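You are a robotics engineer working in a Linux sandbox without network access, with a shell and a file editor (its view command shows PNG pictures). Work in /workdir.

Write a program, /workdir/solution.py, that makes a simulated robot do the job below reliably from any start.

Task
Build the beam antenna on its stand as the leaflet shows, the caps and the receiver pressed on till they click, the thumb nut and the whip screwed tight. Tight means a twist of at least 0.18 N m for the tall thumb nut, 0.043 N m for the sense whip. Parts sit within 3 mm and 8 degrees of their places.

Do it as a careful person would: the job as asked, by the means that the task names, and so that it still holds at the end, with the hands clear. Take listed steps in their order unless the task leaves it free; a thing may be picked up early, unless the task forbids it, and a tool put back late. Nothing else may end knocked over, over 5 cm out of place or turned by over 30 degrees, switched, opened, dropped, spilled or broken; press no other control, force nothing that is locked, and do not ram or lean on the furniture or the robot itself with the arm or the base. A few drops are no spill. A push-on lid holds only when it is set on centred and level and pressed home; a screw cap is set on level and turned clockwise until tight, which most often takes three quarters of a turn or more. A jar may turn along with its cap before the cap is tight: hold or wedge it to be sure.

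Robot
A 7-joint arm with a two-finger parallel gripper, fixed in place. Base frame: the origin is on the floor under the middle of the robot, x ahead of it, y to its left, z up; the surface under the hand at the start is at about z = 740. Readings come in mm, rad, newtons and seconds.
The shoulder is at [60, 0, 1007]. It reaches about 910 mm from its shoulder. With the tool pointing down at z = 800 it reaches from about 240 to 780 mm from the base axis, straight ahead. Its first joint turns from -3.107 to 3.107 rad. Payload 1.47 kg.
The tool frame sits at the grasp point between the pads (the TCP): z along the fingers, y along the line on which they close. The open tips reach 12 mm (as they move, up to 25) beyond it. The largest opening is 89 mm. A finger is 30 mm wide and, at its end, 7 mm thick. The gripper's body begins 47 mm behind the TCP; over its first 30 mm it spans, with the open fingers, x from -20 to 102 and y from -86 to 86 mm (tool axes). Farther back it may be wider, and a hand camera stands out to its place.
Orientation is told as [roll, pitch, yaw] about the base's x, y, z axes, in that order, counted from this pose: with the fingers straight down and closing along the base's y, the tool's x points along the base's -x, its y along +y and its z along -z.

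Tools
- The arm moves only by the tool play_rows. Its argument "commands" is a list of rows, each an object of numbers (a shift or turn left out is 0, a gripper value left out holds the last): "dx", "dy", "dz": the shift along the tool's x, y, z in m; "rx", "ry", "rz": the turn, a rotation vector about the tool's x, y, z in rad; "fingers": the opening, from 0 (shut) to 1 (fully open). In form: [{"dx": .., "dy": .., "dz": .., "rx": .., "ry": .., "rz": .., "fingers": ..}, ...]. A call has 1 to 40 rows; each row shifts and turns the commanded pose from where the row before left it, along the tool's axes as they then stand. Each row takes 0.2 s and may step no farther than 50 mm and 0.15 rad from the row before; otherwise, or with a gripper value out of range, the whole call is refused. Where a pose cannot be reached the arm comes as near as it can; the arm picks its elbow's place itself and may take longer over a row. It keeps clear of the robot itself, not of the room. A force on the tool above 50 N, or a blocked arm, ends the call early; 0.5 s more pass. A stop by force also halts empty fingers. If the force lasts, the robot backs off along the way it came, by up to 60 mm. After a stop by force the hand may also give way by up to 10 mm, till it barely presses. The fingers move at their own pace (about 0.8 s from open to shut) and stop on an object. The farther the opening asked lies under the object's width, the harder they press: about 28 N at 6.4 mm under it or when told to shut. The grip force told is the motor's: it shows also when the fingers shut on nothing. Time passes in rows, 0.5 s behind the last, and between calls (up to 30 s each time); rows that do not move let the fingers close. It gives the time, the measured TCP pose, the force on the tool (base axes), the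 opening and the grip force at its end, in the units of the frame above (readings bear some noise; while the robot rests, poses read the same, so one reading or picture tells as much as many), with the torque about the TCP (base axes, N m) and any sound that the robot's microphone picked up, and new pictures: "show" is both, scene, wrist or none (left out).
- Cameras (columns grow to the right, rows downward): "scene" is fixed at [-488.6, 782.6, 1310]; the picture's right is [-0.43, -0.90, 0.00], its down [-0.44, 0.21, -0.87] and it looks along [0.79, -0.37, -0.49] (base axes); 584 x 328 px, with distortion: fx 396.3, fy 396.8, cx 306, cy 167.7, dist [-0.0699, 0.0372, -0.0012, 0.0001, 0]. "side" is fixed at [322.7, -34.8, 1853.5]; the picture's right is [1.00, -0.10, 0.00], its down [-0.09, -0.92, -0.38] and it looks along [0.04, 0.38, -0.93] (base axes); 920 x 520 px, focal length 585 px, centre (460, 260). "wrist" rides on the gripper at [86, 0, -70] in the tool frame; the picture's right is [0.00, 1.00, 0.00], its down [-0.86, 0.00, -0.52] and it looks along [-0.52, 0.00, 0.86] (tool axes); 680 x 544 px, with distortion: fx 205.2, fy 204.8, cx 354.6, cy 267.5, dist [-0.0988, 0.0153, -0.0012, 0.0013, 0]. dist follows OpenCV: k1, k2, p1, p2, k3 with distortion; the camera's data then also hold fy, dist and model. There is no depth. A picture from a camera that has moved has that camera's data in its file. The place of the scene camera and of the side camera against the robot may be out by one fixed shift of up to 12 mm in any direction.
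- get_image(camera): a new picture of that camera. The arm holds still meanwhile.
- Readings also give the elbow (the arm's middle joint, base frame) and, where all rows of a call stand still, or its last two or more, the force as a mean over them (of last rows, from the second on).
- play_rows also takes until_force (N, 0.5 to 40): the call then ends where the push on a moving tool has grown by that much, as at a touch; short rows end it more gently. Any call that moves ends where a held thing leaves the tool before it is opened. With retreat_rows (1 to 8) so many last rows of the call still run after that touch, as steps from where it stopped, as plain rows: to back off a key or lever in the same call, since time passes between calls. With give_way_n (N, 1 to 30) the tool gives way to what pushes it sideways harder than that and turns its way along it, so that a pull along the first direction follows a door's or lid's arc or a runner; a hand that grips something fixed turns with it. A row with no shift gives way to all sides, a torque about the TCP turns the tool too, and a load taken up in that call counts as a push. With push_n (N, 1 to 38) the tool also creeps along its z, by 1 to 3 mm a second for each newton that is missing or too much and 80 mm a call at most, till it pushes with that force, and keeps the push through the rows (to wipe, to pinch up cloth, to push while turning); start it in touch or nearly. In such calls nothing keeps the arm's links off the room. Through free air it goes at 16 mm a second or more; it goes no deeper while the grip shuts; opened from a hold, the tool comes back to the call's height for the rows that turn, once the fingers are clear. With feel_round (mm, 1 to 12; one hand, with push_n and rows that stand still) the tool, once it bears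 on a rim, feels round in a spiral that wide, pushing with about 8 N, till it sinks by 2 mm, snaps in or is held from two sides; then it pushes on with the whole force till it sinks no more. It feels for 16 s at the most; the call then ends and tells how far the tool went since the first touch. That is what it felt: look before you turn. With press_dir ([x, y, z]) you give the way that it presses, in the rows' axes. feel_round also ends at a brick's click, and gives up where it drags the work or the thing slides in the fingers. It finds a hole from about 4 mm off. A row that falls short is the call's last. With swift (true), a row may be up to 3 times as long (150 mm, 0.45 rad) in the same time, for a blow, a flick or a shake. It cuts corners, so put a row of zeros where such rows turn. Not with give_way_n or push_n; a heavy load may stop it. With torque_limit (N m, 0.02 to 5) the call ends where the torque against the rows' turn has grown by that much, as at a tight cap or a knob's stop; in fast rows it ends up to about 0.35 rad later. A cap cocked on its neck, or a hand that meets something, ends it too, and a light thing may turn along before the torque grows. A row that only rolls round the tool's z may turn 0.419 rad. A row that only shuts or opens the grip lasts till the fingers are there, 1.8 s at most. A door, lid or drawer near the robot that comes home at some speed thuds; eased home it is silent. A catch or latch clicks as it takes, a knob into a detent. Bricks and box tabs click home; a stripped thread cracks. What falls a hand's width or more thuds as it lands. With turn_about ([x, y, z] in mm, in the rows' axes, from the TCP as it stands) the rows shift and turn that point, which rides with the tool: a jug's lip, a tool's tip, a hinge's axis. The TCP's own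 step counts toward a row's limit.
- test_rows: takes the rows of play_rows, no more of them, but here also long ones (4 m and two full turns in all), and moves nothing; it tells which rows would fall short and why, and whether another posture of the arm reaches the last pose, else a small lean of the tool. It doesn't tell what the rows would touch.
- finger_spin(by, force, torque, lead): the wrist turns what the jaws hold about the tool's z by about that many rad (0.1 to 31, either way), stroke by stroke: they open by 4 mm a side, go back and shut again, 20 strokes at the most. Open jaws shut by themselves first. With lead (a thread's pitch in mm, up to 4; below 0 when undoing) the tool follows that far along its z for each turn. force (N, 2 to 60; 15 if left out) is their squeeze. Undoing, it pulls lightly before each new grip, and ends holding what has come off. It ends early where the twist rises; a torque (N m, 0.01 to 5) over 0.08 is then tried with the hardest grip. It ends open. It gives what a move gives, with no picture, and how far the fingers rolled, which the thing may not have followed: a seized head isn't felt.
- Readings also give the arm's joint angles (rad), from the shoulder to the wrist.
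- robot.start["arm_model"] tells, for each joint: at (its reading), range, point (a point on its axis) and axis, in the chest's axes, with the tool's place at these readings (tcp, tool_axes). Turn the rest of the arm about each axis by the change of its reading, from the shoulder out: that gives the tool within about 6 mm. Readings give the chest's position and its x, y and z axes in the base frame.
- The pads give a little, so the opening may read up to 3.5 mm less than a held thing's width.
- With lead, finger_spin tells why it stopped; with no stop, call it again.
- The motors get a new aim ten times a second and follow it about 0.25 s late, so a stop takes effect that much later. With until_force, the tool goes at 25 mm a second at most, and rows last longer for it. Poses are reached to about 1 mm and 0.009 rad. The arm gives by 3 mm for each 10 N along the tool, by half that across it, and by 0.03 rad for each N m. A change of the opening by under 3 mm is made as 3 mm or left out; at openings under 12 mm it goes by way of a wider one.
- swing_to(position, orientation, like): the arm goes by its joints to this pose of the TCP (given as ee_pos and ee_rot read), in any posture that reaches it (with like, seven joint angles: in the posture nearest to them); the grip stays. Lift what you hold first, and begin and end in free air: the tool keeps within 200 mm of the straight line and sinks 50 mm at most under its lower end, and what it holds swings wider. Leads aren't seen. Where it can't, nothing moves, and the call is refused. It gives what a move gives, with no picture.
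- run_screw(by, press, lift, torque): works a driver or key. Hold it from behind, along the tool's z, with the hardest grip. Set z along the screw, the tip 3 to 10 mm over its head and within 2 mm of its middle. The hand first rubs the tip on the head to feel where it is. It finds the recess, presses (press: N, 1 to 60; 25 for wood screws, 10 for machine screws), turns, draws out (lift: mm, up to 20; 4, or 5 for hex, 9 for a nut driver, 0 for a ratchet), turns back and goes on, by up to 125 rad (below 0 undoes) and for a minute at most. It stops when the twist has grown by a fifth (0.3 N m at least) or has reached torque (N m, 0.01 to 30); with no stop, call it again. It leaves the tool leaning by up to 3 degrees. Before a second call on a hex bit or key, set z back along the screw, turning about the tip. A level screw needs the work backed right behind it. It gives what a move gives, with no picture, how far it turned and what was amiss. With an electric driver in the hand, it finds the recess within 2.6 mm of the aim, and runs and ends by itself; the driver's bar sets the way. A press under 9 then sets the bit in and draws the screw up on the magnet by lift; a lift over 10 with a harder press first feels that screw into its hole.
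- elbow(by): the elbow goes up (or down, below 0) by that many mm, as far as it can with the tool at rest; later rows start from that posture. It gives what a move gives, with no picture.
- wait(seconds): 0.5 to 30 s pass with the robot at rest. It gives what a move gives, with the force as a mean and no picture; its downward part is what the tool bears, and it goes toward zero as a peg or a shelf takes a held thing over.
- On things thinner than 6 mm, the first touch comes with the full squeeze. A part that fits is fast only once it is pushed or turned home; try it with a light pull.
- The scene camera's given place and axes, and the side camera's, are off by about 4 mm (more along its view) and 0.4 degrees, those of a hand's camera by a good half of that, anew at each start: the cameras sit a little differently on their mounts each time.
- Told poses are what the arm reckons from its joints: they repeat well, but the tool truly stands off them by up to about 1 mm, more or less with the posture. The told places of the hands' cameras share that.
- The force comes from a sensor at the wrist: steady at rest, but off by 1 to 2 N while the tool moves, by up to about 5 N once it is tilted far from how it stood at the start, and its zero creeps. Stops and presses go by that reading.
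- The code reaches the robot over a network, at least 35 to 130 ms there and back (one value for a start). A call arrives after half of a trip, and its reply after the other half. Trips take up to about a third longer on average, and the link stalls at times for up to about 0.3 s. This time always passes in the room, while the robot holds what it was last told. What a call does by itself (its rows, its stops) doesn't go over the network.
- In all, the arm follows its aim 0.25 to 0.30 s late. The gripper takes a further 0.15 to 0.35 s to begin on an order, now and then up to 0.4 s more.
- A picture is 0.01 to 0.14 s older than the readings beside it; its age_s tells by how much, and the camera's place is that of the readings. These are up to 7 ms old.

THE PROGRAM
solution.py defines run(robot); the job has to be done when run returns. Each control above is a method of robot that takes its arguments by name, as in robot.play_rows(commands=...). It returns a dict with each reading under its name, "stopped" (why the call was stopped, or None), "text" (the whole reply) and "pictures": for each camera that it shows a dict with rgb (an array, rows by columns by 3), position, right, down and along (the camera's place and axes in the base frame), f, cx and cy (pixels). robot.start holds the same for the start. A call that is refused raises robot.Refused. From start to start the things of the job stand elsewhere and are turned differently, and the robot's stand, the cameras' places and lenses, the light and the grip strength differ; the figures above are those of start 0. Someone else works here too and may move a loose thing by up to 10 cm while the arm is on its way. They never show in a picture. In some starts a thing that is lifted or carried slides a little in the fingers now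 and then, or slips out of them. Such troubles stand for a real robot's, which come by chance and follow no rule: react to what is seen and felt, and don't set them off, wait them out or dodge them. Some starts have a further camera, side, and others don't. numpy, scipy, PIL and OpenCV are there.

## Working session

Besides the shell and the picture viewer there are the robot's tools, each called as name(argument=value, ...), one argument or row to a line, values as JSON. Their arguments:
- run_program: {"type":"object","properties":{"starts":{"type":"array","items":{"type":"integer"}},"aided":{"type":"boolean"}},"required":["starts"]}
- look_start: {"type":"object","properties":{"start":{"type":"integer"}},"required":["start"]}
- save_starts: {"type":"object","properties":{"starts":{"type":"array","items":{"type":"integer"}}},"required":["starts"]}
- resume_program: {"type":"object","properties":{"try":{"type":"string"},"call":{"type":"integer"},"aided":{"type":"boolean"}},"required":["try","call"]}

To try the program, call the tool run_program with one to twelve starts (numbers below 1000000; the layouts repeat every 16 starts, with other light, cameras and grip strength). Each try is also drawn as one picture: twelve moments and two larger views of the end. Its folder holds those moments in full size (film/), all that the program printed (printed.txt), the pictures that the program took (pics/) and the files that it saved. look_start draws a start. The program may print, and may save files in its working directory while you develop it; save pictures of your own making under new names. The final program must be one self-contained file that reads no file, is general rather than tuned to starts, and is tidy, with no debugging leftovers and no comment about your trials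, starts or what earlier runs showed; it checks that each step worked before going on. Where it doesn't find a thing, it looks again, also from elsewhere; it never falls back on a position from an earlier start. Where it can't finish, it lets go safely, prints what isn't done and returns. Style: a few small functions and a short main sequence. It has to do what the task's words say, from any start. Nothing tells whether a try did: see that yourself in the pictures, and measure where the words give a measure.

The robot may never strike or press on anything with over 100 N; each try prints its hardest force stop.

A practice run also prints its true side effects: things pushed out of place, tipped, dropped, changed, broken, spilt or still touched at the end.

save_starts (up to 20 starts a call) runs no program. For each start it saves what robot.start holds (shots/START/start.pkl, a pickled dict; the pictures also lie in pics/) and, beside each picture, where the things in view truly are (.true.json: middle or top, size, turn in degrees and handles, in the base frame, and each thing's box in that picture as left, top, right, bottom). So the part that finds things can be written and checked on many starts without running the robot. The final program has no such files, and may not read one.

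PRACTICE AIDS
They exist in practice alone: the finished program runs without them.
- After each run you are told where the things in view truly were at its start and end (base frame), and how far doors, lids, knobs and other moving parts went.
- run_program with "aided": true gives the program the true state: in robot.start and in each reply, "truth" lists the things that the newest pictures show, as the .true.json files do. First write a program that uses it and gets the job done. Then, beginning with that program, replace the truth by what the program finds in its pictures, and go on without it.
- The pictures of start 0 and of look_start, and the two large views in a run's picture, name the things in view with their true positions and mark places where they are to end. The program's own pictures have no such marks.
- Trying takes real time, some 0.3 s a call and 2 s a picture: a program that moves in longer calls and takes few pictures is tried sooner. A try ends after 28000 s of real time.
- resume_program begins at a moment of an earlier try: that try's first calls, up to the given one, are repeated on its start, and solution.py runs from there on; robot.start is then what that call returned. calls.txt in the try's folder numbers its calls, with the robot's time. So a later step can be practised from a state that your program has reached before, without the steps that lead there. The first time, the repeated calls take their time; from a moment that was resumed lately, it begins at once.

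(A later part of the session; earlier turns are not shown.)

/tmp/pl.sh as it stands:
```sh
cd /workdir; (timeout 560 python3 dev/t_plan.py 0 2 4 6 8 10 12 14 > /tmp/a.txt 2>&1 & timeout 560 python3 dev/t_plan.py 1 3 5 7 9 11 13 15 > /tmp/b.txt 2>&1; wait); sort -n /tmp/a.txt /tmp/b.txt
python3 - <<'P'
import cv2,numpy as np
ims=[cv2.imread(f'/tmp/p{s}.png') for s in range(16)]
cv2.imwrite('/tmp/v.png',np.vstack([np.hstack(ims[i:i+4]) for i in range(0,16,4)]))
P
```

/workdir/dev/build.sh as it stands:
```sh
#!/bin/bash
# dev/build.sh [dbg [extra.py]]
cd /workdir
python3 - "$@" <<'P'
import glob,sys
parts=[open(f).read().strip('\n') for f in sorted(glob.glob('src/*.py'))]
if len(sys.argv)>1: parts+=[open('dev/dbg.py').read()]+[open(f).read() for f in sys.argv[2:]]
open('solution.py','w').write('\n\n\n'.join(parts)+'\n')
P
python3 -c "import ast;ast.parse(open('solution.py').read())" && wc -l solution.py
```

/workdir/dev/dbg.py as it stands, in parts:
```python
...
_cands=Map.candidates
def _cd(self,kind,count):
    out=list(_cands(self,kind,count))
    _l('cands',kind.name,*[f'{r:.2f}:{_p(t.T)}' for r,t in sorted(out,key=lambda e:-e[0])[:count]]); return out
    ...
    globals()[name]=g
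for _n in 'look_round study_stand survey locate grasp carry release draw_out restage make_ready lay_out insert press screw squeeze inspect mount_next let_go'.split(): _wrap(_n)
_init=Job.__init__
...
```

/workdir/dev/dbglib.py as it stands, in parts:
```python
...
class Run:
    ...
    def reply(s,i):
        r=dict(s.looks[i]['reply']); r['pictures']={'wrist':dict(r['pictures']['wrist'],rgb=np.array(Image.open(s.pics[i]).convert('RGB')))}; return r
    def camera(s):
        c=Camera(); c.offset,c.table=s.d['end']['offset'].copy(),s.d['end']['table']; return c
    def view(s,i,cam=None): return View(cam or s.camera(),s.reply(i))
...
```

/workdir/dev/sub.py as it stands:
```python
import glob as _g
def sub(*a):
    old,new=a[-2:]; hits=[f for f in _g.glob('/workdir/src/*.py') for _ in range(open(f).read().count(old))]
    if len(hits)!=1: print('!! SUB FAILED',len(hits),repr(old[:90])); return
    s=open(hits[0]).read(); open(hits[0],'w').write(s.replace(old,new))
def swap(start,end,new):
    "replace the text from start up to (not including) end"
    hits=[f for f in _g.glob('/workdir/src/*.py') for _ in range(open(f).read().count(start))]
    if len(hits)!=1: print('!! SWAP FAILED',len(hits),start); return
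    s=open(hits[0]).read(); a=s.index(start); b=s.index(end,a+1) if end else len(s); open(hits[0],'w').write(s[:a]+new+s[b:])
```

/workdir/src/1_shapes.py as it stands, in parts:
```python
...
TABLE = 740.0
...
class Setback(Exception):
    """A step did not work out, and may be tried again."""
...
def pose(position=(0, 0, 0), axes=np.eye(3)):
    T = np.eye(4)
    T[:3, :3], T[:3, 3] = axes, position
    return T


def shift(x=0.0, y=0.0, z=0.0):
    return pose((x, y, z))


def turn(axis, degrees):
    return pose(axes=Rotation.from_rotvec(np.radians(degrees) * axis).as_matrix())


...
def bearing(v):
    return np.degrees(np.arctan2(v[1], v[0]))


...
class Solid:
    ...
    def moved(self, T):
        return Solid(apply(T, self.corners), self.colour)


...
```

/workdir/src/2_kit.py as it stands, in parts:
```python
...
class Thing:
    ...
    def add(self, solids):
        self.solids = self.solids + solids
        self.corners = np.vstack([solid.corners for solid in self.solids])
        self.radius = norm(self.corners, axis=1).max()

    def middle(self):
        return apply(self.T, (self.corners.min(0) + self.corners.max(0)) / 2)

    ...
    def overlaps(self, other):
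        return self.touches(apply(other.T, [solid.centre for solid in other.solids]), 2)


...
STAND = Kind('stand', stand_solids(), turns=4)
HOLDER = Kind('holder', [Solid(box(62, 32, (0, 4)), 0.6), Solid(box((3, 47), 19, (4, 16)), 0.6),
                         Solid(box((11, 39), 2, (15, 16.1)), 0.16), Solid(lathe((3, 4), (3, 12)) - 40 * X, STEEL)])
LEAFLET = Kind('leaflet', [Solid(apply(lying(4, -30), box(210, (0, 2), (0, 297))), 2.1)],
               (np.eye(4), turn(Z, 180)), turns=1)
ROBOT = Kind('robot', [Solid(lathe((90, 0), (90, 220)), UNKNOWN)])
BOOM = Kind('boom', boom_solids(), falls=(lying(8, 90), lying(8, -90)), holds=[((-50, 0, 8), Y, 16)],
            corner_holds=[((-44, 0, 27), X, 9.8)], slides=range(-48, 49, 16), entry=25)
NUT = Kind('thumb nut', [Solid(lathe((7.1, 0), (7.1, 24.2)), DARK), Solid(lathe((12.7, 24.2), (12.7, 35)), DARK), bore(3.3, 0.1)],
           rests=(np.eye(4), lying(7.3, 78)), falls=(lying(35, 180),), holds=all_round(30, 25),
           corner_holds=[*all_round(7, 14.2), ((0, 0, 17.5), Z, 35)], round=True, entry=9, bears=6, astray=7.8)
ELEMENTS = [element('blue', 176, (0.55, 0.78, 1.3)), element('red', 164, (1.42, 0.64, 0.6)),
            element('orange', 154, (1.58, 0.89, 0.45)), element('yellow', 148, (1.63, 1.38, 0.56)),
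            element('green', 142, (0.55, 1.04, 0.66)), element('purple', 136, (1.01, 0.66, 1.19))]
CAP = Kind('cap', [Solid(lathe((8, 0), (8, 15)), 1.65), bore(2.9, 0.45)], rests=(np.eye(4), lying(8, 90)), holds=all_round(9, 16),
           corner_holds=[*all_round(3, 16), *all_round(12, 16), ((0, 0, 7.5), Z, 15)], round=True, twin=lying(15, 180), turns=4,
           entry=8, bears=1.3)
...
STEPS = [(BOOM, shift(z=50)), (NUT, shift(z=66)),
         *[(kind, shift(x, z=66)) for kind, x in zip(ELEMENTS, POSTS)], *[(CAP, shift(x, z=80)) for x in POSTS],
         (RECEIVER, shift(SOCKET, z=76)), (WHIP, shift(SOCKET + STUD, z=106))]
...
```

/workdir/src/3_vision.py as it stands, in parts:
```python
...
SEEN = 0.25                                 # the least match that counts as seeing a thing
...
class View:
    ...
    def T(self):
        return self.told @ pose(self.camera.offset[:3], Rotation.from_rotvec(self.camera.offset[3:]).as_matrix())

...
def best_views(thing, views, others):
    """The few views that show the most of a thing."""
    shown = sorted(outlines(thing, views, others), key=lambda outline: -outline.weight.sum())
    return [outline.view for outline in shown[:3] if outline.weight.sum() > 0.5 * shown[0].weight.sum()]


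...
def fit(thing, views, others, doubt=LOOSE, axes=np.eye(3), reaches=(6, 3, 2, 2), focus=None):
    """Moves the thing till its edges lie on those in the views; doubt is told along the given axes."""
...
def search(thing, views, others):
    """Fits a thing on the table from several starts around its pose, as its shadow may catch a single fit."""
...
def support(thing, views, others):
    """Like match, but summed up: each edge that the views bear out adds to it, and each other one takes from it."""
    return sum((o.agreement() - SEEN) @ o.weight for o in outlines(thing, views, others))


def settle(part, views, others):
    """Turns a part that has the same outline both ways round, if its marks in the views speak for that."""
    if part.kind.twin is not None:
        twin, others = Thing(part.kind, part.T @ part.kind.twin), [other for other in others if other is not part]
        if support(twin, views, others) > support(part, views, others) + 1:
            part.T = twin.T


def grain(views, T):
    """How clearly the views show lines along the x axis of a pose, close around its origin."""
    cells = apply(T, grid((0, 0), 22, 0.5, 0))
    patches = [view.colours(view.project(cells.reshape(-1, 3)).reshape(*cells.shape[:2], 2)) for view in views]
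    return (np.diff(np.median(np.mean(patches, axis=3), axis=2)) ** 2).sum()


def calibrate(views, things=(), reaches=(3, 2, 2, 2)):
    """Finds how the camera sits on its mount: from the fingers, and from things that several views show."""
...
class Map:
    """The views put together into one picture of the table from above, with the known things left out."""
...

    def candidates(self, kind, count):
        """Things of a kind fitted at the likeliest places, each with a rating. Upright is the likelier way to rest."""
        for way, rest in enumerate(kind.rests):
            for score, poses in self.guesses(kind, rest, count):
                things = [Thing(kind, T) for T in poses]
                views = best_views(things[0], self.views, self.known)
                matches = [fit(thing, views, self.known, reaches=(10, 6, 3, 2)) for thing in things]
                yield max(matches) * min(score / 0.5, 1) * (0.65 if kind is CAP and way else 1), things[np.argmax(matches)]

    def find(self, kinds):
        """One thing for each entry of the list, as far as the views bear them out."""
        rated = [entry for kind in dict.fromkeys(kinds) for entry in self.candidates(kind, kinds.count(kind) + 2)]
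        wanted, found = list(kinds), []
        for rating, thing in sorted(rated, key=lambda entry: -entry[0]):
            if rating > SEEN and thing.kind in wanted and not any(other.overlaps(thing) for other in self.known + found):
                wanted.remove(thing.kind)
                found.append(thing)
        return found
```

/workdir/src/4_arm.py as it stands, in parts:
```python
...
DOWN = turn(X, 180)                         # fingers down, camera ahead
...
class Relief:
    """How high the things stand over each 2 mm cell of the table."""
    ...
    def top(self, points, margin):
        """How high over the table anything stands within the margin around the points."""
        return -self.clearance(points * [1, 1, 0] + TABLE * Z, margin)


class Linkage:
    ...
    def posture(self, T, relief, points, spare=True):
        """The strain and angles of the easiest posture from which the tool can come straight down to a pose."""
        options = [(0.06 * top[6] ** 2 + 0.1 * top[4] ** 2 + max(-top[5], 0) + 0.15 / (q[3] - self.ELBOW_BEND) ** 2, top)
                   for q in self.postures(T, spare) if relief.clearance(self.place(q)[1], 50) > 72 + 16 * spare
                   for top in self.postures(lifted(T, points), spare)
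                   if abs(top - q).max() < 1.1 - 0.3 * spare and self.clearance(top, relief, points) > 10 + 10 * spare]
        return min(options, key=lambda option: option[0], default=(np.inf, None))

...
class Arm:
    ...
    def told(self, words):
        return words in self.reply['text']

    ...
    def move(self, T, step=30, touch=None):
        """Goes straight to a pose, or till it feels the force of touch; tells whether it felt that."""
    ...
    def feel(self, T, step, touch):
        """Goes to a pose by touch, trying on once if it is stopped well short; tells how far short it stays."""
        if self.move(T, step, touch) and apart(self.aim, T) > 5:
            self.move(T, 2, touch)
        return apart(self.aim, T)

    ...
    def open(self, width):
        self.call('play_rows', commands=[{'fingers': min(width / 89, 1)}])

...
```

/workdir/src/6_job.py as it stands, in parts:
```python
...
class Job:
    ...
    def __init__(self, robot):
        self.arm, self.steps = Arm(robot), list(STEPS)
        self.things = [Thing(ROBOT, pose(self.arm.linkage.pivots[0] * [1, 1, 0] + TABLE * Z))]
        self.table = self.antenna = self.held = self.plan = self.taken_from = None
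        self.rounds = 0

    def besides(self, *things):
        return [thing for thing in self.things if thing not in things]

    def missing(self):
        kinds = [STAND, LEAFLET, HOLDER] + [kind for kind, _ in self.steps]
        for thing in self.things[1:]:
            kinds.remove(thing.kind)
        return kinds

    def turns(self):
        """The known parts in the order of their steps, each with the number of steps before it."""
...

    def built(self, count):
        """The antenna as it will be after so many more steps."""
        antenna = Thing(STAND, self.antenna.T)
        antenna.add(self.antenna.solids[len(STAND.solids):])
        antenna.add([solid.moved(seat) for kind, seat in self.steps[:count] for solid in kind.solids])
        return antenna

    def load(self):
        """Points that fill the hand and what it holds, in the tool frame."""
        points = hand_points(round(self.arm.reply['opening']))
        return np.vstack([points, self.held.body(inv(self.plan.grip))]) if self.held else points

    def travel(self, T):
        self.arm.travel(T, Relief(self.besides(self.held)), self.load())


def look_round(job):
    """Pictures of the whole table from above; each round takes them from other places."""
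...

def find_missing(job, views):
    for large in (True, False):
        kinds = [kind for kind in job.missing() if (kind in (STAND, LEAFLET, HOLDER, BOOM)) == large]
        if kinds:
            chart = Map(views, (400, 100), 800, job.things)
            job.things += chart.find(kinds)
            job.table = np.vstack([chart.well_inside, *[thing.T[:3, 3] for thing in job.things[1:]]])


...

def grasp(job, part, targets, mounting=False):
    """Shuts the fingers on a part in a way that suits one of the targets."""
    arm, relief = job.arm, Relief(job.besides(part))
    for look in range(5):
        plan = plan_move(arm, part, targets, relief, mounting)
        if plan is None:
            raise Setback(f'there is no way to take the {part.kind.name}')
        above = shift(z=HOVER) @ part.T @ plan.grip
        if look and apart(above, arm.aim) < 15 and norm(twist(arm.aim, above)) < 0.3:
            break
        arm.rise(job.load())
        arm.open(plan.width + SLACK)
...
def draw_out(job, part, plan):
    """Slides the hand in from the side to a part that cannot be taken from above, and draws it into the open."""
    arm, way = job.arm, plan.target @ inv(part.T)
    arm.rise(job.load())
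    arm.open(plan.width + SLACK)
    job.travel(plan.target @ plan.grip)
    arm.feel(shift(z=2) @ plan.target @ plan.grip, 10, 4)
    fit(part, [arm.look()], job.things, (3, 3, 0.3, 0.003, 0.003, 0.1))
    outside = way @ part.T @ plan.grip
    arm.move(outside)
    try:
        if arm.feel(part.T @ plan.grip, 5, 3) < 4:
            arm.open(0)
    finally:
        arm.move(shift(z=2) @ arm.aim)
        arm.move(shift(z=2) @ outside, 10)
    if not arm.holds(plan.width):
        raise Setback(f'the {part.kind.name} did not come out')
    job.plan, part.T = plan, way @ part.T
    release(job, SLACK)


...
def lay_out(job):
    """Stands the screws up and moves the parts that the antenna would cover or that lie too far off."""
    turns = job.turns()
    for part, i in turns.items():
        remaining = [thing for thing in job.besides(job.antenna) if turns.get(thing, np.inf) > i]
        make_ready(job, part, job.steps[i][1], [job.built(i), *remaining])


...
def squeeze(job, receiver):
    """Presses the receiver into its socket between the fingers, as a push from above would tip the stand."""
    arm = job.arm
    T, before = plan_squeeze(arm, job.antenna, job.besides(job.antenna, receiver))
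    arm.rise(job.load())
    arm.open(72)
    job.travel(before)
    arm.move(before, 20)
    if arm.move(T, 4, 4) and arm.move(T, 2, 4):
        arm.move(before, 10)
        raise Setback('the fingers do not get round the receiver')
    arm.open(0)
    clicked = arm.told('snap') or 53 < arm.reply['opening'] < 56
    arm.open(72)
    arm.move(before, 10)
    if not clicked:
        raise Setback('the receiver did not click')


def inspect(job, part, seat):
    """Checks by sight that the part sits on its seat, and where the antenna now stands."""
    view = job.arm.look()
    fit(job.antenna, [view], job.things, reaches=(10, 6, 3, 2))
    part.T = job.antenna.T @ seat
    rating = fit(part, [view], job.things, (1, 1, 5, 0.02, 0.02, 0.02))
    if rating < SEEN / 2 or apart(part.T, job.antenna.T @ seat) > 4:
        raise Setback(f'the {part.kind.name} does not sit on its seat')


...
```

```bash
cd /workdir; cat > /tmp/e.py <<'P'
exec(open('/workdir/dev/sub.py').read())
swap("    def candidates(self, kind, count):","    def find(self, kinds):",'''    def candidates(self, kind, ways, count):
        """Things of a kind fitted at the likeliest places, each with a rating. From afar a cap is taken to stand."""
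        for way, rest in enumerate(ways):
            for score, poses in self.guesses(kind, rest, count):
                things = [Thing(kind, T) for T in poses]
                views = best_views(things[0], self.views, self.known)
                matches = [fit(thing, views, self.known, reaches=(10, 6, 3, 2)) for thing in things]
                yield max(matches) * min(score / 0.5, 1) * (0.65 if kind is CAP and way else 1), things[np.argmax(matches)]

''')
sub("self.candidates(kind, kinds.count(kind) + 2)]","self.candidates(kind, kind.rests, kinds.count(kind) + 2)]")
sub("""                wanted.remove(thing.kind)
""","""                settle(thing, best_views(thing, self.views, self.known), self.known)
                wanted.remove(thing.kind)
""")
sub("""        self.table = self.antenna = self.held = self.plan = self.taken_from = None
""","""        self.table = self.antenna = self.handled = self.held = self.plan = self.taken_from = None
""")
swap("    def built(self, count):","    def load(self):",'''    def built(self, T, more=0):
        """The antenna at a pose, as it is now or after so many more steps."""
        antenna, done = Thing(STAND, T), STEPS[:len(STEPS) - len(self.steps) + more]
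        antenna.add([solid.moved(seat) for kind, seat in done for solid in kind.solids])
        return antenna

''')
sub("[job.built(i), *remaining]","[job.built(job.antenna.T, i), *remaining]")
swap("def find_missing(job, views):","def grasp(job",'''def look_closely(job, place):
    """Pictures of a place from three sides."""
    outward = job.things[0].T @ turn(Z, bearing(place - job.things[0].T[:3, 3]))
    out, views = np.clip((inv(outward) @ [*place, 1])[0] - 20, 300, 620), []
    for heading in (80, 0, -80):
        job.travel(outward @ shift(out, 0, max(150, Relief(job.things).top(place[None], 200) + 50)) @ turn(Z, heading) @ DOWN)
        views.append(job.arm.look())
    return views


def refit(job, thing, views, reaches=(3, 2)):
    return fit(thing, best_views(thing, views, job.things), job.things, reaches=reaches)


def find_missing(job, views):
    for large in (True, False):
        kinds = [kind for kind in job.missing() if (kind in (STAND, LEAFLET, HOLDER, BOOM)) == large]
        if kinds:
            chart = Map(views, (400, 100), 800, job.things)
            job.things = job.things + chart.find(kinds)
            job.table = np.vstack([chart.well_inside, *[thing.T[:3, 3] for thing in job.things[1:]]])


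def study_stand(job, views):
    """Looks at the stand from close by, which gives its heading and calibrates the camera."""
    stand = next((thing for thing in job.things if thing.kind is STAND), None)
    if stand is None:
        raise Setback('the stand is not to be seen')
    near = look_closely(job, stand.T[:3, 3])
    fit(stand, near, job.things)
    about = bearing(job.antenna.T[:, 0]) if job.antenna else bearing(stand.T[:, 3]) - 90
    guesses = [pose(stand.T[:3, 3]) @ turn(Z, about + a) for a in np.arange(-90, 90, 0.5)]
    job.antenna = job.built(max(guesses, key=lambda T: grain(near, T @ shift(z=58))))
    job.things = [*job.besides(stand), job.antenna]
    calibrate(views + near, [thing for thing in job.things if thing.kind in (STAND, BOOM, *ELEMENTS)])
    for thing in job.things[1:]:
        refit(job, thing, views + near)


def study(job, part):
    """Finds a part that has been moved or has fallen near its known place, and the way in which it lies."""
    kind, others, views = part.kind, job.besides(part), look_closely(job, part.middle())
    chart = Map(views, part.middle(), part.radius + 130, others)
    things = [part] + [thing for _, thing in chart.candidates(kind, kind.rests + kind.falls, 2)]
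    ratings = [search(thing, views, others) * (not any(other.overlaps(thing) for other in others)) for thing in things]
    if max(ratings) < SEEN:
        raise Setback(f'the {kind.name} is not where it was')
    part.T = things[np.argmax(ratings)].T
    settle(part, views, others)


def over_seat(job, views):
    """The part of the present step where it rests on or in its seat, if the views show it there."""
    kind, seat = job.steps[0]
    parts = [Thing(kind, job.antenna.T @ shift(z=height) @ seat) for height in np.arange(0, kind.entry + 1, 6)]
    views = best_views(parts[0], views, job.things)
    ratings = [fit(part, views, job.things, (1, 1, 3, 0.02, 0.02, 0.02), reaches=(3, 2, 2)) for part in parts]
    settle(parts[np.argmax(ratings)], views, job.things)
    return [parts[np.argmax(ratings)]] if max(ratings) > 0.35 else []


def review(job, views):
    """Forgets the part last handled and whatever is no longer in its place; a bare stand is always studied anew."""
    doubted = [job.handled, job.antenna if job.steps == STEPS else None]
    job.things[1:] = [thing for thing in job.besides(*doubted)[1:] if refit(job, thing, views, (8, 4, 2)) > 0.35]
    if job.antenna in job.things and job.steps[0][0] in job.missing():
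        job.things += over_seat(job, views)


def survey(job):
    """Finds all things whose place is not sure, with a second round of pictures if some are missing."""
    views, first = look_round(job), job.antenna is None
    if not first:
        views += look_closely(job, (job.antenna.T @ job.steps[0][1])[:3, 3])
        review(job, views)
    known = job.things
    find_missing(job, views)
    if job.missing():
        views += look_round(job)
        find_missing(job, views)
    if job.antenna not in job.things:
        study_stand(job, views)
    for part in job.turns():
        if part not in known and not first:
            job.handled = part
            study(job, part)


def locate(job, part):
    """Corrects the pose of a part from close by, and looks further if it is no longer there."""
    views, place = [job.arm.look()], part.middle()
    if search(part, views, job.things) > 0.8 * SEEN and norm(part.middle() - place) < 10:
        settle(part, views, job.things)
    else:
        study(job, part)


''')
sub("""    arm, relief = job.arm, Relief(job.besides(part))
    for look in range(5):""","""    arm, relief, job.handled = job.arm, Relief(job.besides(part)), part
    for look in range(5):""")
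sub("""    arm, way = job.arm, plan.target @ inv(part.T)
""","""    arm, way, job.handled = job.arm, plan.target @ inv(part.T), part
""")
swap("    if arm.move(T, 4, 4) and arm.move(T, 2, 4):","def inspect(",'''    try:
        if arm.feel(T, 4, 4) > 4:
            raise Setback('the fingers do not get round the receiver')
        arm.open(0)
        if not (arm.told('snap') or 53 < arm.reply['opening'] < 56):
            raise Setback('the receiver did not click')
    finally:
        arm.open(72)
        arm.move(before, 10)


''')
P
python3 /tmp/e.py; grep -n "job.things +=\|job.things.remove\|job.things = " src/6_job.py; cat dev/t_plan.py; cat dev/t_find.py
```

```text
88:            job.things = job.things + chart.find(kinds)
102:    job.things = [*job.besides(stand), job.antenna]
135:        job.things += over_seat(job, views)
382:    job.things.remove(part)
exec(open('/workdir/dev/env.py').read())
KINDS={x.name:x for x in [STAND,BOOM,HOLDER,LEAFLET,*ELEMENTS,RECEIVER,CAP,NUT,WHIP]}
class Fake:
    class Refused(Exception): pass
    def __init__(s,start): s.start=start
def desc(job,part,plan):
    a=part.T@plan.grip; b=plan.target@plan.grip; hold=[h for h in [*part.kind.holds,*part.kind.corner_holds] if h[2]==plan.width]
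    p=min([apply(inv(plan.grip),h[0]) for h in hold],key=lambda p:norm(p-[0,0,20]))
    return f"{part.kind.name.split()[0]}[r{norm(part.T[:2,3]):.0f} t{np.degrees(np.arccos(min(1,-a[2,2]))):.0f}/{np.degrees(np.arccos(min(1,-b[2,2]))):.0f} s{p[0]:.0f} d{fingertip(plan.width)-p[2]:.1f} w{plan.width:.0f}]"
def go(job,T,n):
    relief=Relief(job.besides(job.held)); pts=job.load(); end=job.arm.linkage.posture(T,relief,pts,False)[1]
    if end is None: n.append('UNREACH'); return
    try: r=job.arm.linkage.route(job.q,end,relief,pts); n.append(len(r))
    except Setback: n.append('NOROUTE')
    job.q=end; job.arm.T=T
def fake_move(job,part,targets,lean,tag):
    plan=plan_move(job.arm,part,targets,Relief(job.besides(part)),tag!='*'); n=[]
    job.arm.reply=dict(opening=plan.width+14); go(job,part.T@plan.grip,n); job.held,job.plan=part,plan; job.arm.reply=dict(opening=plan.width); go(job,plan.target@plan.grip,n); job.held=None
    d=desc(job,part,plan)
    if tag=='*' or any(isinstance(x,str) for x in n) or 't0/0 s0' not in d.replace('s-0','s0'): out.append(tag+d+''.join(x for x in n if isinstance(x,str)))
    job.plan=plan
def grasp(job,part,poses): fake_move(job,part,poses,0,'*'); job.arm.aim=job.taken_from=part.T@job.plan.grip
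def draw(job,full=0):
    cells=grid((450,100),680,2.5,TABLE); th=job.things+([job.built(16)] if full else [])
    h,c=from_above(th,cells); return np.clip(np.nan_to_num(c,nan=0.2)*130,0,255)[::-1,60:-60,::-1].copy()
def carry(job,h): pass
def release(job,s): pass
for s in map(int,sys.argv[1:]):
    t0=time.time(); st=pickle.load(open(f'/workdir/data/survey{s}.pkl','rb'))[0]; job=Job(Fake(st)); job.arm.lower=lambda *a:0; out=[]; job.arm.move=lambda *a:out.append('ESC')
    job.things+=[Thing(KINDS[n],T) for n,T in pickle.load(open(f'/workdir/data/found{s}.pkl','rb'))]
    if s==0 and ELEMENTS[0] in job.missing(): job.things.append(Thing(ELEMENTS[0],shift(842,338,TABLE)@turn(Z,47)))
    if s==8 and CAP in job.missing(): job.things.append(Thing(CAP,shift(*max([t['centre'] for t in truths(8) if 'cap' in t['name']],key=lambda c:norm(c[:2]))[:2],TABLE)))
    a=job.antenna=[t for t in job.things if t.kind is STAND][0]; lf=[t for t in job.things if t.kind is LEAFLET][0]
    a.T=pose(a.T[:3,3])@turn(Z,45*round(bearing(lf.T[:,1])/45)-90); job.table=np.load(f'/workdir/data/table{s}.npy'); job.q=np.array([0,-.1,0,2.1,0,.95,0])
    before=draw(job); lay_out(job); out.append('|'); t1=time.time(); cv2.imwrite(f'/tmp/p{s}.png',np.uint8(draw(job,1)*0.7+0.3*before))
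    while job.steps:
        kind,seat=job.steps[0]; part=next(iter(job.turns()))
        if not make_ready(job,part,seat,job.besides(part)): out.append('FAIL '+kind.name+str(part.T[:2,3].round()))
        else: fake_move(job,part,seatings(kind,a.T@seat),kind.lean,'')
        job.things.remove(part); a.add([x.moved(seat) for x in kind.solids]); job.steps.pop(0)
        if kind is RECEIVER:
            try: T,b=plan_squeeze(job.arm,a,job.besides(a)); n=[]; job.arm.reply=dict(opening=72); go(job,b,n); out.append(f'sq{n}')
            except Setback as e: out.append('NO SQUEEZE')
    print(f'{s:2d} {t1-t0:.0f}+{time.time()-t1:.0f}s',' '.join(out),flush=True)
exec(open('/workdir/dev/env.py').read())
_c=Map.candidates
def cands(self,kind,count):
    for r,t in _c(self,kind,count):
        t.score=r; self.__dict__.setdefault('rated',[]).append(t); yield r,t
Map.candidates=cands
for s in map(int,sys.argv[1:]):
    d=pickle.load(open(f'/workdir/data/survey{s}.pkl','rb'))[1:]
    t0=time.time(); cam=Camera(); views=[View(cam,r) for r in d]; cam.balance(views)
    calibrate(views,reaches=(12,8,4,2)); o1=cam.offset*[1,1,1,100,100,100]
    tr=truths(s); known=[]; out=[]
    for group in ([STAND,BOOM,HOLDER,LEAFLET],[*ELEMENTS,RECEIVER,*[CAP]*6,NUT,WHIP]):
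        m=Map(views,(400,100),800,known); found=m.find(group)
        for kind in dict.fromkeys(group):
            f=[t for t in found if t.kind is kind]; key=kind.name.split()[0]
            e=[min([norm((middle(th)-x['centre'])[:2]) for x in tr if key in x['name']],default=-1) for th in f]
            nx=[t.score for t in m.rated if t.kind is kind and not any(o.overlaps(t) or apart(o.T,t.T)<30 for o in found+known)]
            out.append(f"{key[:3]}:"+(f"{min(t.score for t in f)*100:.0f}" if f else 'X')+f"/{max(nx,default=0)*100:.0f}"+(f"!{max(e):.0f}" if e and max(e)>4 else '')+(f"(n{len(f)},l{sum(t.T[2,2]<.9 for t in f)})" if kind is CAP else ''))
        known=known+found
    calibrate(views,[k for k in known if k.kind not in (LEAFLET,RECEIVER)])
    print(f'{s:2d}',' '.join(out),f'{time.time()-t0:.0f}s');# print('   ',o1,cam.offset*[1,1,1,100,100,100])
    pickle.dump([(k.kind.name,k.T) for k in known],open(f'/workdir/data/found{s}.pkl','wb')); pickle.dump(cam.offset,open(f'/workdir/data/offset{s}.pkl','wb'))
    tiles([over(min(views,key=lambda v:apart(v.T,k.T@shift(0,0,0))+(1e3 if not outlines(k,[v],known) else 0)),[k],known,330,text=k.kind.name) for k in known],7,f'/tmp/f{s}.png')
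```

```bash
cd /workdir; cat > /tmp/e.py <<'P'
exec(open('/workdir/dev/sub.py').read())
swap("def look_closely(job, place):","def refit(",'''def look_closely(job, place):
    """Pictures of a place from three sides, from as near as the arm can get."""
    outward, relief, views = pose([*place[:2], TABLE]) @ turn(Z, bearing(place)), Relief(job.things), []
    for heading in (80, 0, -80):
        poses = [outward @ shift(x, 0, z) @ turn(Z, heading) @ DOWN for z in (150, 230, 310) for x in (-20, -100, 60, -180)]
        T = next((T for T in poses if job.arm.linkage.posture(T, relief, job.load())[1] is not None), None)
        if T is not None:
            job.travel(T)
            views.append(job.arm.look())
    if not views:
        raise Setback('a place is out of sight')
    return views


''')
swap("def study(job, part):","def over_seat(",'''def study(job, part):
    """Looks for a part around its known place, in all the ways in which it may lie; tells whether it is there."""
    kind, others, views = part.kind, job.besides(part), look_closely(job, part.middle())
    chart = Map(views, part.middle(), part.radius + 130, others)
    things = [part] + [thing for _, thing in chart.candidates(kind, kind.rests + kind.falls, 2)]
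    ratings = [search(thing, views, others) * (not any(other.overlaps(thing) for other in others)) for thing in things]
    part.T = things[np.argmax(ratings)].T
    settle(part, views, others)
    return max(ratings) > SEEN


''')
swap("def review(job, views):","def survey(",'''def review(job, views):
    """Forgets the part last handled and whatever is no longer in its place; a bare stand is always studied anew."""
    doubted = [job.handled, job.antenna] if job.steps[0][0] is BOOM else [job.handled]
    job.things = [thing for thing in job.besides(*doubted)
                  if thing.kind in (ROBOT, LEAFLET) or refit(job, thing, views, (8, 4, 2)) > 0.35]
    if job.antenna in job.things and job.steps[0][0] in job.missing():
        job.things += over_seat(job, views)


''')
sub("""        if part not in known and not first:
            job.handled = part
            study(job, part)
""","""        if not (first or part in known or study(job, part)):
            job.things.remove(part)
""")
sub("""    else:
        study(job, part)
""","""    elif not study(job, part):
        raise Setback(f'the {part.kind.name} is not where it was')
""")
P
python3 /tmp/e.py
sed -i 's/job.arm.lower=/job.arm.feel=/; s/job.built(16)/job.built(job.antenna.T,16)/' dev/t_plan.py
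sed -i 's/def cands(self,kind,count)/def cands(self,kind,ways,count)/; s/_c(self,kind,count)/_c(self,kind,ways,count)/' dev/t_find.py
sed -i 's/def _cd(self,kind,count)/def _cd(self,kind,ways,count)/; s/_cands(self,kind,count)/_cands(self,kind,ways,count)/; s/look_round study_stand survey/look_round look_closely review study study_stand survey/' dev/dbg.py
cat > /tmp/s.py <<'P'
exec(open('/workdir/dev/dbglib.py').read())
r=Run('038_start9'); ims=[]
def P(T): return f"[{T[0,3]:.1f} {T[1,3]:.1f} {T[2,3]:.1f}] ax{bearing(T[:,2]):.0f} t{np.degrees(np.arccos(np.clip(T[2,2],-1,1))):.0f}"
class J: pass
for idx,at,kind in (((10,12,14),(323,360,748),CAP),((20,22,24),(114,407,748),CAP),((26,28,30),(60.5,541.8,748),CAP),((36,38,40),(144,490,757),NUT)):
    t0=time.time(); vs=[r.view(j) for j in idx]; th=r.things(idx[0]); me=min([t for t in th if t.kind is kind],key=lambda t:norm(t.middle()-at)); me.T=shift(at[0]+2,at[1],TABLE)
    job=J(); job.things=th; job.besides=lambda p:[t for t in th if t is not p]; look_closely=lambda *a:vs
    _s=search; log=[]
    def search(t,v,o):
        a=_s(t,v,o); log.append(f'{a:.2f}/{support(t,v,o):.0f} {P(t.T)}'); return a
    print(study(job,me),P(me.T),f'{time.time()-t0:.0f}s',log); search=_s
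    if kind.twin is not None: print('   ',support(me,vs,job.besides(me)),support(Thing(kind,me.T@kind.twin),vs,job.besides(me)))
P
python3 /tmp/s.py; bash /tmp/pl.sh
```

```text
True [323.2 351.8 747.8] ax88 t90 2s ['0.62/23 [324.5 359.0 739.9] ax-39 t0', '0.61/22 [324.2 359.0 739.8] ax129 t0', '0.71/33 [323.2 351.8 747.8] ax88 t90']
    33.01057100854408 33.03156156138459
True [114.7 406.4 754.9] ax154 t180 1s ['0.93/42 [114.7 406.4 740.0] ax136 t0', '0.94/42 [114.7 406.4 739.9] ax-26 t0', '0.52/19 [107.6 403.5 748.1] ax16 t90']
    53.412009490876436 41.84764960932996
True [60.5 541.2 739.8] ax-108 t0 2s ['0.88/38 [60.5 541.2 739.9] ax-47 t0', '0.88/39 [60.5 541.2 739.8] ax-108 t0', '0.43/8 [116.8 414.0 754.8] ax139 t0', '0.65/34 [59.2 534.0 748.3] ax82 t90', '0.29/3 [118.2 407.2 763.0] ax105 t90']
    38.52976277229712 33.7426986325754
True [145.6 489.8 774.9] ax180 t180 5s ['0.27/3 [147.1 496.8 739.6] ax133 t0', '0.29/6 [139.5 489.7 739.6] ax-21 t0', '0.16/-7 [146.1 333.3 740.0] ax-38 t0', '0.37/19 [127.2 503.9 747.4] ax-36 t78', '0.21/-2 [160.7 319.4 747.3] ax161 t78', '0.61/75 [145.6 489.8 774.9] ax180 t180', '0.11/-15 [151.7 327.8 775.0] ax-80 t180']
 0 25+10s *thumb[r656 t8/7 s0 d8.0 w25] *thumb[r543 t23/55 s4 d6.5 w25] *blue[r907 t45/45 s-8 d3.0 w26] *purple[r716 t0/0 s-0 d5.0 w22] *cap[r771 t15/15 s-3 d5.9 w16] *cap[r721 t8/7 s-4 d5.0 w16] *cap[r785 t23/23 s-3 d5.8 w16] *receiver[r504 t30/60 s11 d8.0 w29] *whip[r722 t30/63 s11 d3.0 w10] | receiver[r498 t60/30 s0 d8.0 w32] sq[2]
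 1 15+8s *thumb[r445 t38/41 s-4 d5.0 w25] *green[r560 t0/0 s-0 d5.0 w22] *cap[r566 t0/0 s0 d5.0 w16] *cap[r300 t8/7 s4 d5.0 w16] *cap[r795 t15/15 s3 d5.9 w16] *receiver[r710 t0/0 s0 d8.0 w44] *whip[r483 t38/56 s11 d3.0 w10] | cap[r603 t0/0 s-4 d5.0 w16] receiver[r621 t53/37 s-4 d6.5 w44] sq[2]
 2 21+11s *thumb[r643 t38/40 s-4 d5.0 w25] *orange[r606 t0/0 s0 d5.0 w22] *cap[r510 t0/0 s-0 d5.0 w16] *cap[r497 t0/0 s0 d5.0 w16] *whip[r730 t0/0 s-0 d3.0 w10] *whip[r502 t30/63 s11 d3.0 w10] | *receiver[r530 t0/0 s0 d8.0 w44] receiver[r519 t45/45 s-4 d6.5 w44] sq[3]
 3 21+15s *thumb[r362 t15/63 s8 d8.0 w25] *orange[r572 t0/0 s0 d5.0 w22] *cap[r600 t0/0 s-0 d5.0 w16] *cap[r614 t0/0 s-0 d5.0 w16] *cap[r751 t15/15 s-3 d5.9 w16] *receiver[r608 t0/0 s-0 d8.0 w44] *whip[r529 t30/63 s12 d3.0 w10] | cap[r661 t0/0 s-4 d5.0 w16] *receiver[r592 t0/0 s-0 d8.0 w44] receiver[r523 t60/30 s-4 d6.5 w44] sq[3]
 4 19+8s *thumb[r363 t38/41 s4 d5.0 w25] *blue[r548 t0/0 s-0 d5.0 w22] *cap[r555 t0/0 s-0 d5.0 w16] *cap[r600 t0/0 s-0 d5.0 w16] *receiver[r588 t0/0 s0 d8.0 w44] *whip[r707 t8/8 s-4 d3.0 w10] *whip[r641 t38/55 s11 d3.0 w10] | receiver[r596 t53/37 s-4 d6.5 w44] sq[2]
 5 23+8s *thumb[r587 t23/56 s4 d6.5 w25] *blue[r578 t0/0 s-0 d5.0 w22] *orange[r829 t30/30 s-8 d3.0 w22] *purple[r533 t0/0 s-0 d5.0 w22] *cap[r596 t0/0 s-0 d5.0 w16] *cap[r795 t15/15 s-3 d5.9 w16] *receiver[r537 t0/0 s8 d8.0 w44] *whip[r757 t45/48 s-12 d3.0 w10] | receiver[r465 t53/37 s-4 d6.5 w44] sq[2]
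 6 18+9s *thumb[r772 t38/41 s-4 d5.0 w25] *blue[r862 t30/30 s4 d3.0 w26] *green[r640 t0/0 s-0 d5.0 w22] *cap[r575 t0/0 s0 d5.0 w16] *cap[r795 t23/22 s-3 d5.8 w16] *receiver[r682 t45/45 s-0 d8.0 w29] *whip[r696 t30/63 s12 d3.0 w10] | cap[r469 t0/0 s-4 d5.0 w16] receiver[r686 t60/30 s0 d8.0 w32] sq[4]
 7 19+9s *thumb[r369 t15/63 s-0 d6.5 w25] *blue[r600 t0/0 s-0 d5.0 w22] *yellow[r849 t30/30 s-8 d3.0 w22] *cap[r547 t0/0 s0 d5.0 w16] *cap[r649 t0/0 s-0 d5.0 w16] *cap[r479 t0/0 s-0 d5.0 w16] *receiver[r686 t45/45 s0 d8.0 w29] *whip[r594 t45/48 s-11 d3.0 w10] | receiver[r669 t45/45 s-0 d8.0 w32] sq[2]
 8 15+8s *thumb[r665 t23/55 s4 d6.5 w25] *red[r536 t0/0 s0 d5.0 w22] *orange[r826 t15/15 s-4 d3.0 w22] *cap[r606 t0/0 s0 d6.5 w16] *cap[r916 t45/45 s-9 d7.1 w16] *cap[r819 t23/22 s-3 d5.8 w16] *receiver[r625 t0/0 s0 d8.0 w44] *whip[r637 t30/63 s12 d3.0 w10] | receiver[r385 t60/30 s-4 d6.5 w44] sq[3]
 9 13+11s *thumb[r508 t38/41 s-4 d5.0 w25] *orange[r850 t30/30 s-4 d3.0 w26] *green[r697 t0/0 s0 d5.0 w22] *cap[r571 t0/0 s0 d6.5 w16] *cap[r481 t0/0 s-0 d5.0 w16] *receiver[r463 t0/0 s0 d8.0 w44] *whip[r445 t38/56 s11 d3.0 w10] | receiver[r558 t60/30 s-4 d6.5 w44] sq[3]
10 36+7s *thumb[r765 t15/15 s-0 d6.5 w25] *thumb[r556 t23/55 s4 d6.5 w25] *blue[r584 t0/0 s-0 d5.0 w22] *orange[r772 t8/7 s-4 d5.0 w22] *cap[r703 t0/0 s0 d6.5 w16] *cap[r787 t8/7 s-4 d5.0 w16] *receiver[r749 t8/7 s-0 d8.0 w44] *receiver[r491 t45/45 s0 d8.0 w29] *whip[r653 t0/0 s0 d3.0 w10] *whip[r489 t30/63 s12 d3.0 w10] | cap[r552 t0/0 s-4 d5.0 w16] receiver[r491 t60/30 s0 d8.0 w32] sq[4]
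11 13+7s *thumb[r448 t38/41 s-4 d5.0 w25] *green[r490 t0/0 s0 d5.0 w22] *cap[r555 t0/0 s-0 d5.0 w16] *cap[r451 t0/0 s0 d5.0 w16] *cap[r757 t8/8 s-4 d5.0 w16] *receiver[r715 t8/8 s-0 d8.0 w44] *whip[r513 t30/63 s12 d3.0 w10] | receiver[r624 t53/37 s-4 d6.5 w44] sq[2]
12 10+6s *thumb[r468 t30/48 s4 d5.0 w25] *orange[r759 t8/7 s0 d3.0 w22] *green[r615 t0/0 s0 d5.0 w22] *cap[r542 t0/0 s0 d5.0 w16] *cap[r631 t0/0 s-0 d5.0 w16] *whip[r325 t45/48 s-11 d3.0 w10] | green[r522 t0/0 s-4 d5.0 w22] receiver[r567 t45/45 s-4 d6.5 w44] sq[3]
13 10+7s *thumb[r591 t23/55 s4 d6.5 w25] *orange[r865 t30/30 s-8 d3.0 w22] *yellow[r511 t0/0 s0 d6.5 w22] *cap[r528 t0/0 s0 d6.5 w16] *cap[r775 t8/8 s-4 d5.0 w16] *receiver[r679 t8/7 s-0 d8.0 w44] *whip[r574 t30/63 s11 d3.0 w10] | receiver[r567 t53/37 s-4 d6.5 w44] sq[2]
14 10+6s *thumb[r585 t38/41 s-4 d5.0 w25] *yellow[r538 t0/0 s-0 d5.0 w22] *green[r781 t15/15 s-4 d3.0 w22] *cap[r578 t0/0 s0 d5.0 w16] *cap[r765 t8/7 s-4 d5.0 w16] *receiver[r696 t0/0 s0 d8.0 w44] *whip[r580 t38/55 s12 d3.0 w10] | receiver[r599 t53/37 s-4 d6.5 w44] sq[2]
15 11+6s *thumb[r640 t45/33 s-8 d6.5 w25] *orange[r833 t23/22 s-8 d3.0 w22] *green[r844 t30/30 s-11 d3.0 w6] *purple[r626 t0/0 s0 d5.0 w22] *cap[r500 t0/0 s0 d5.0 w16] *cap[r591 t0/0 s-0 d5.0 w16] *receiver[r667 t0/0 s0 d8.0 w44] *whip[r309 t30/63 s12 d3.0 w10] | receiver[r627 t45/45 s-4 d6.5 w44] sq[3]
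```

```bash
cd /workdir; dev/build.sh dbg; python3 -m pyflakes solution.py 2>/dev/null | head
```

```text
1467 solution.py
```

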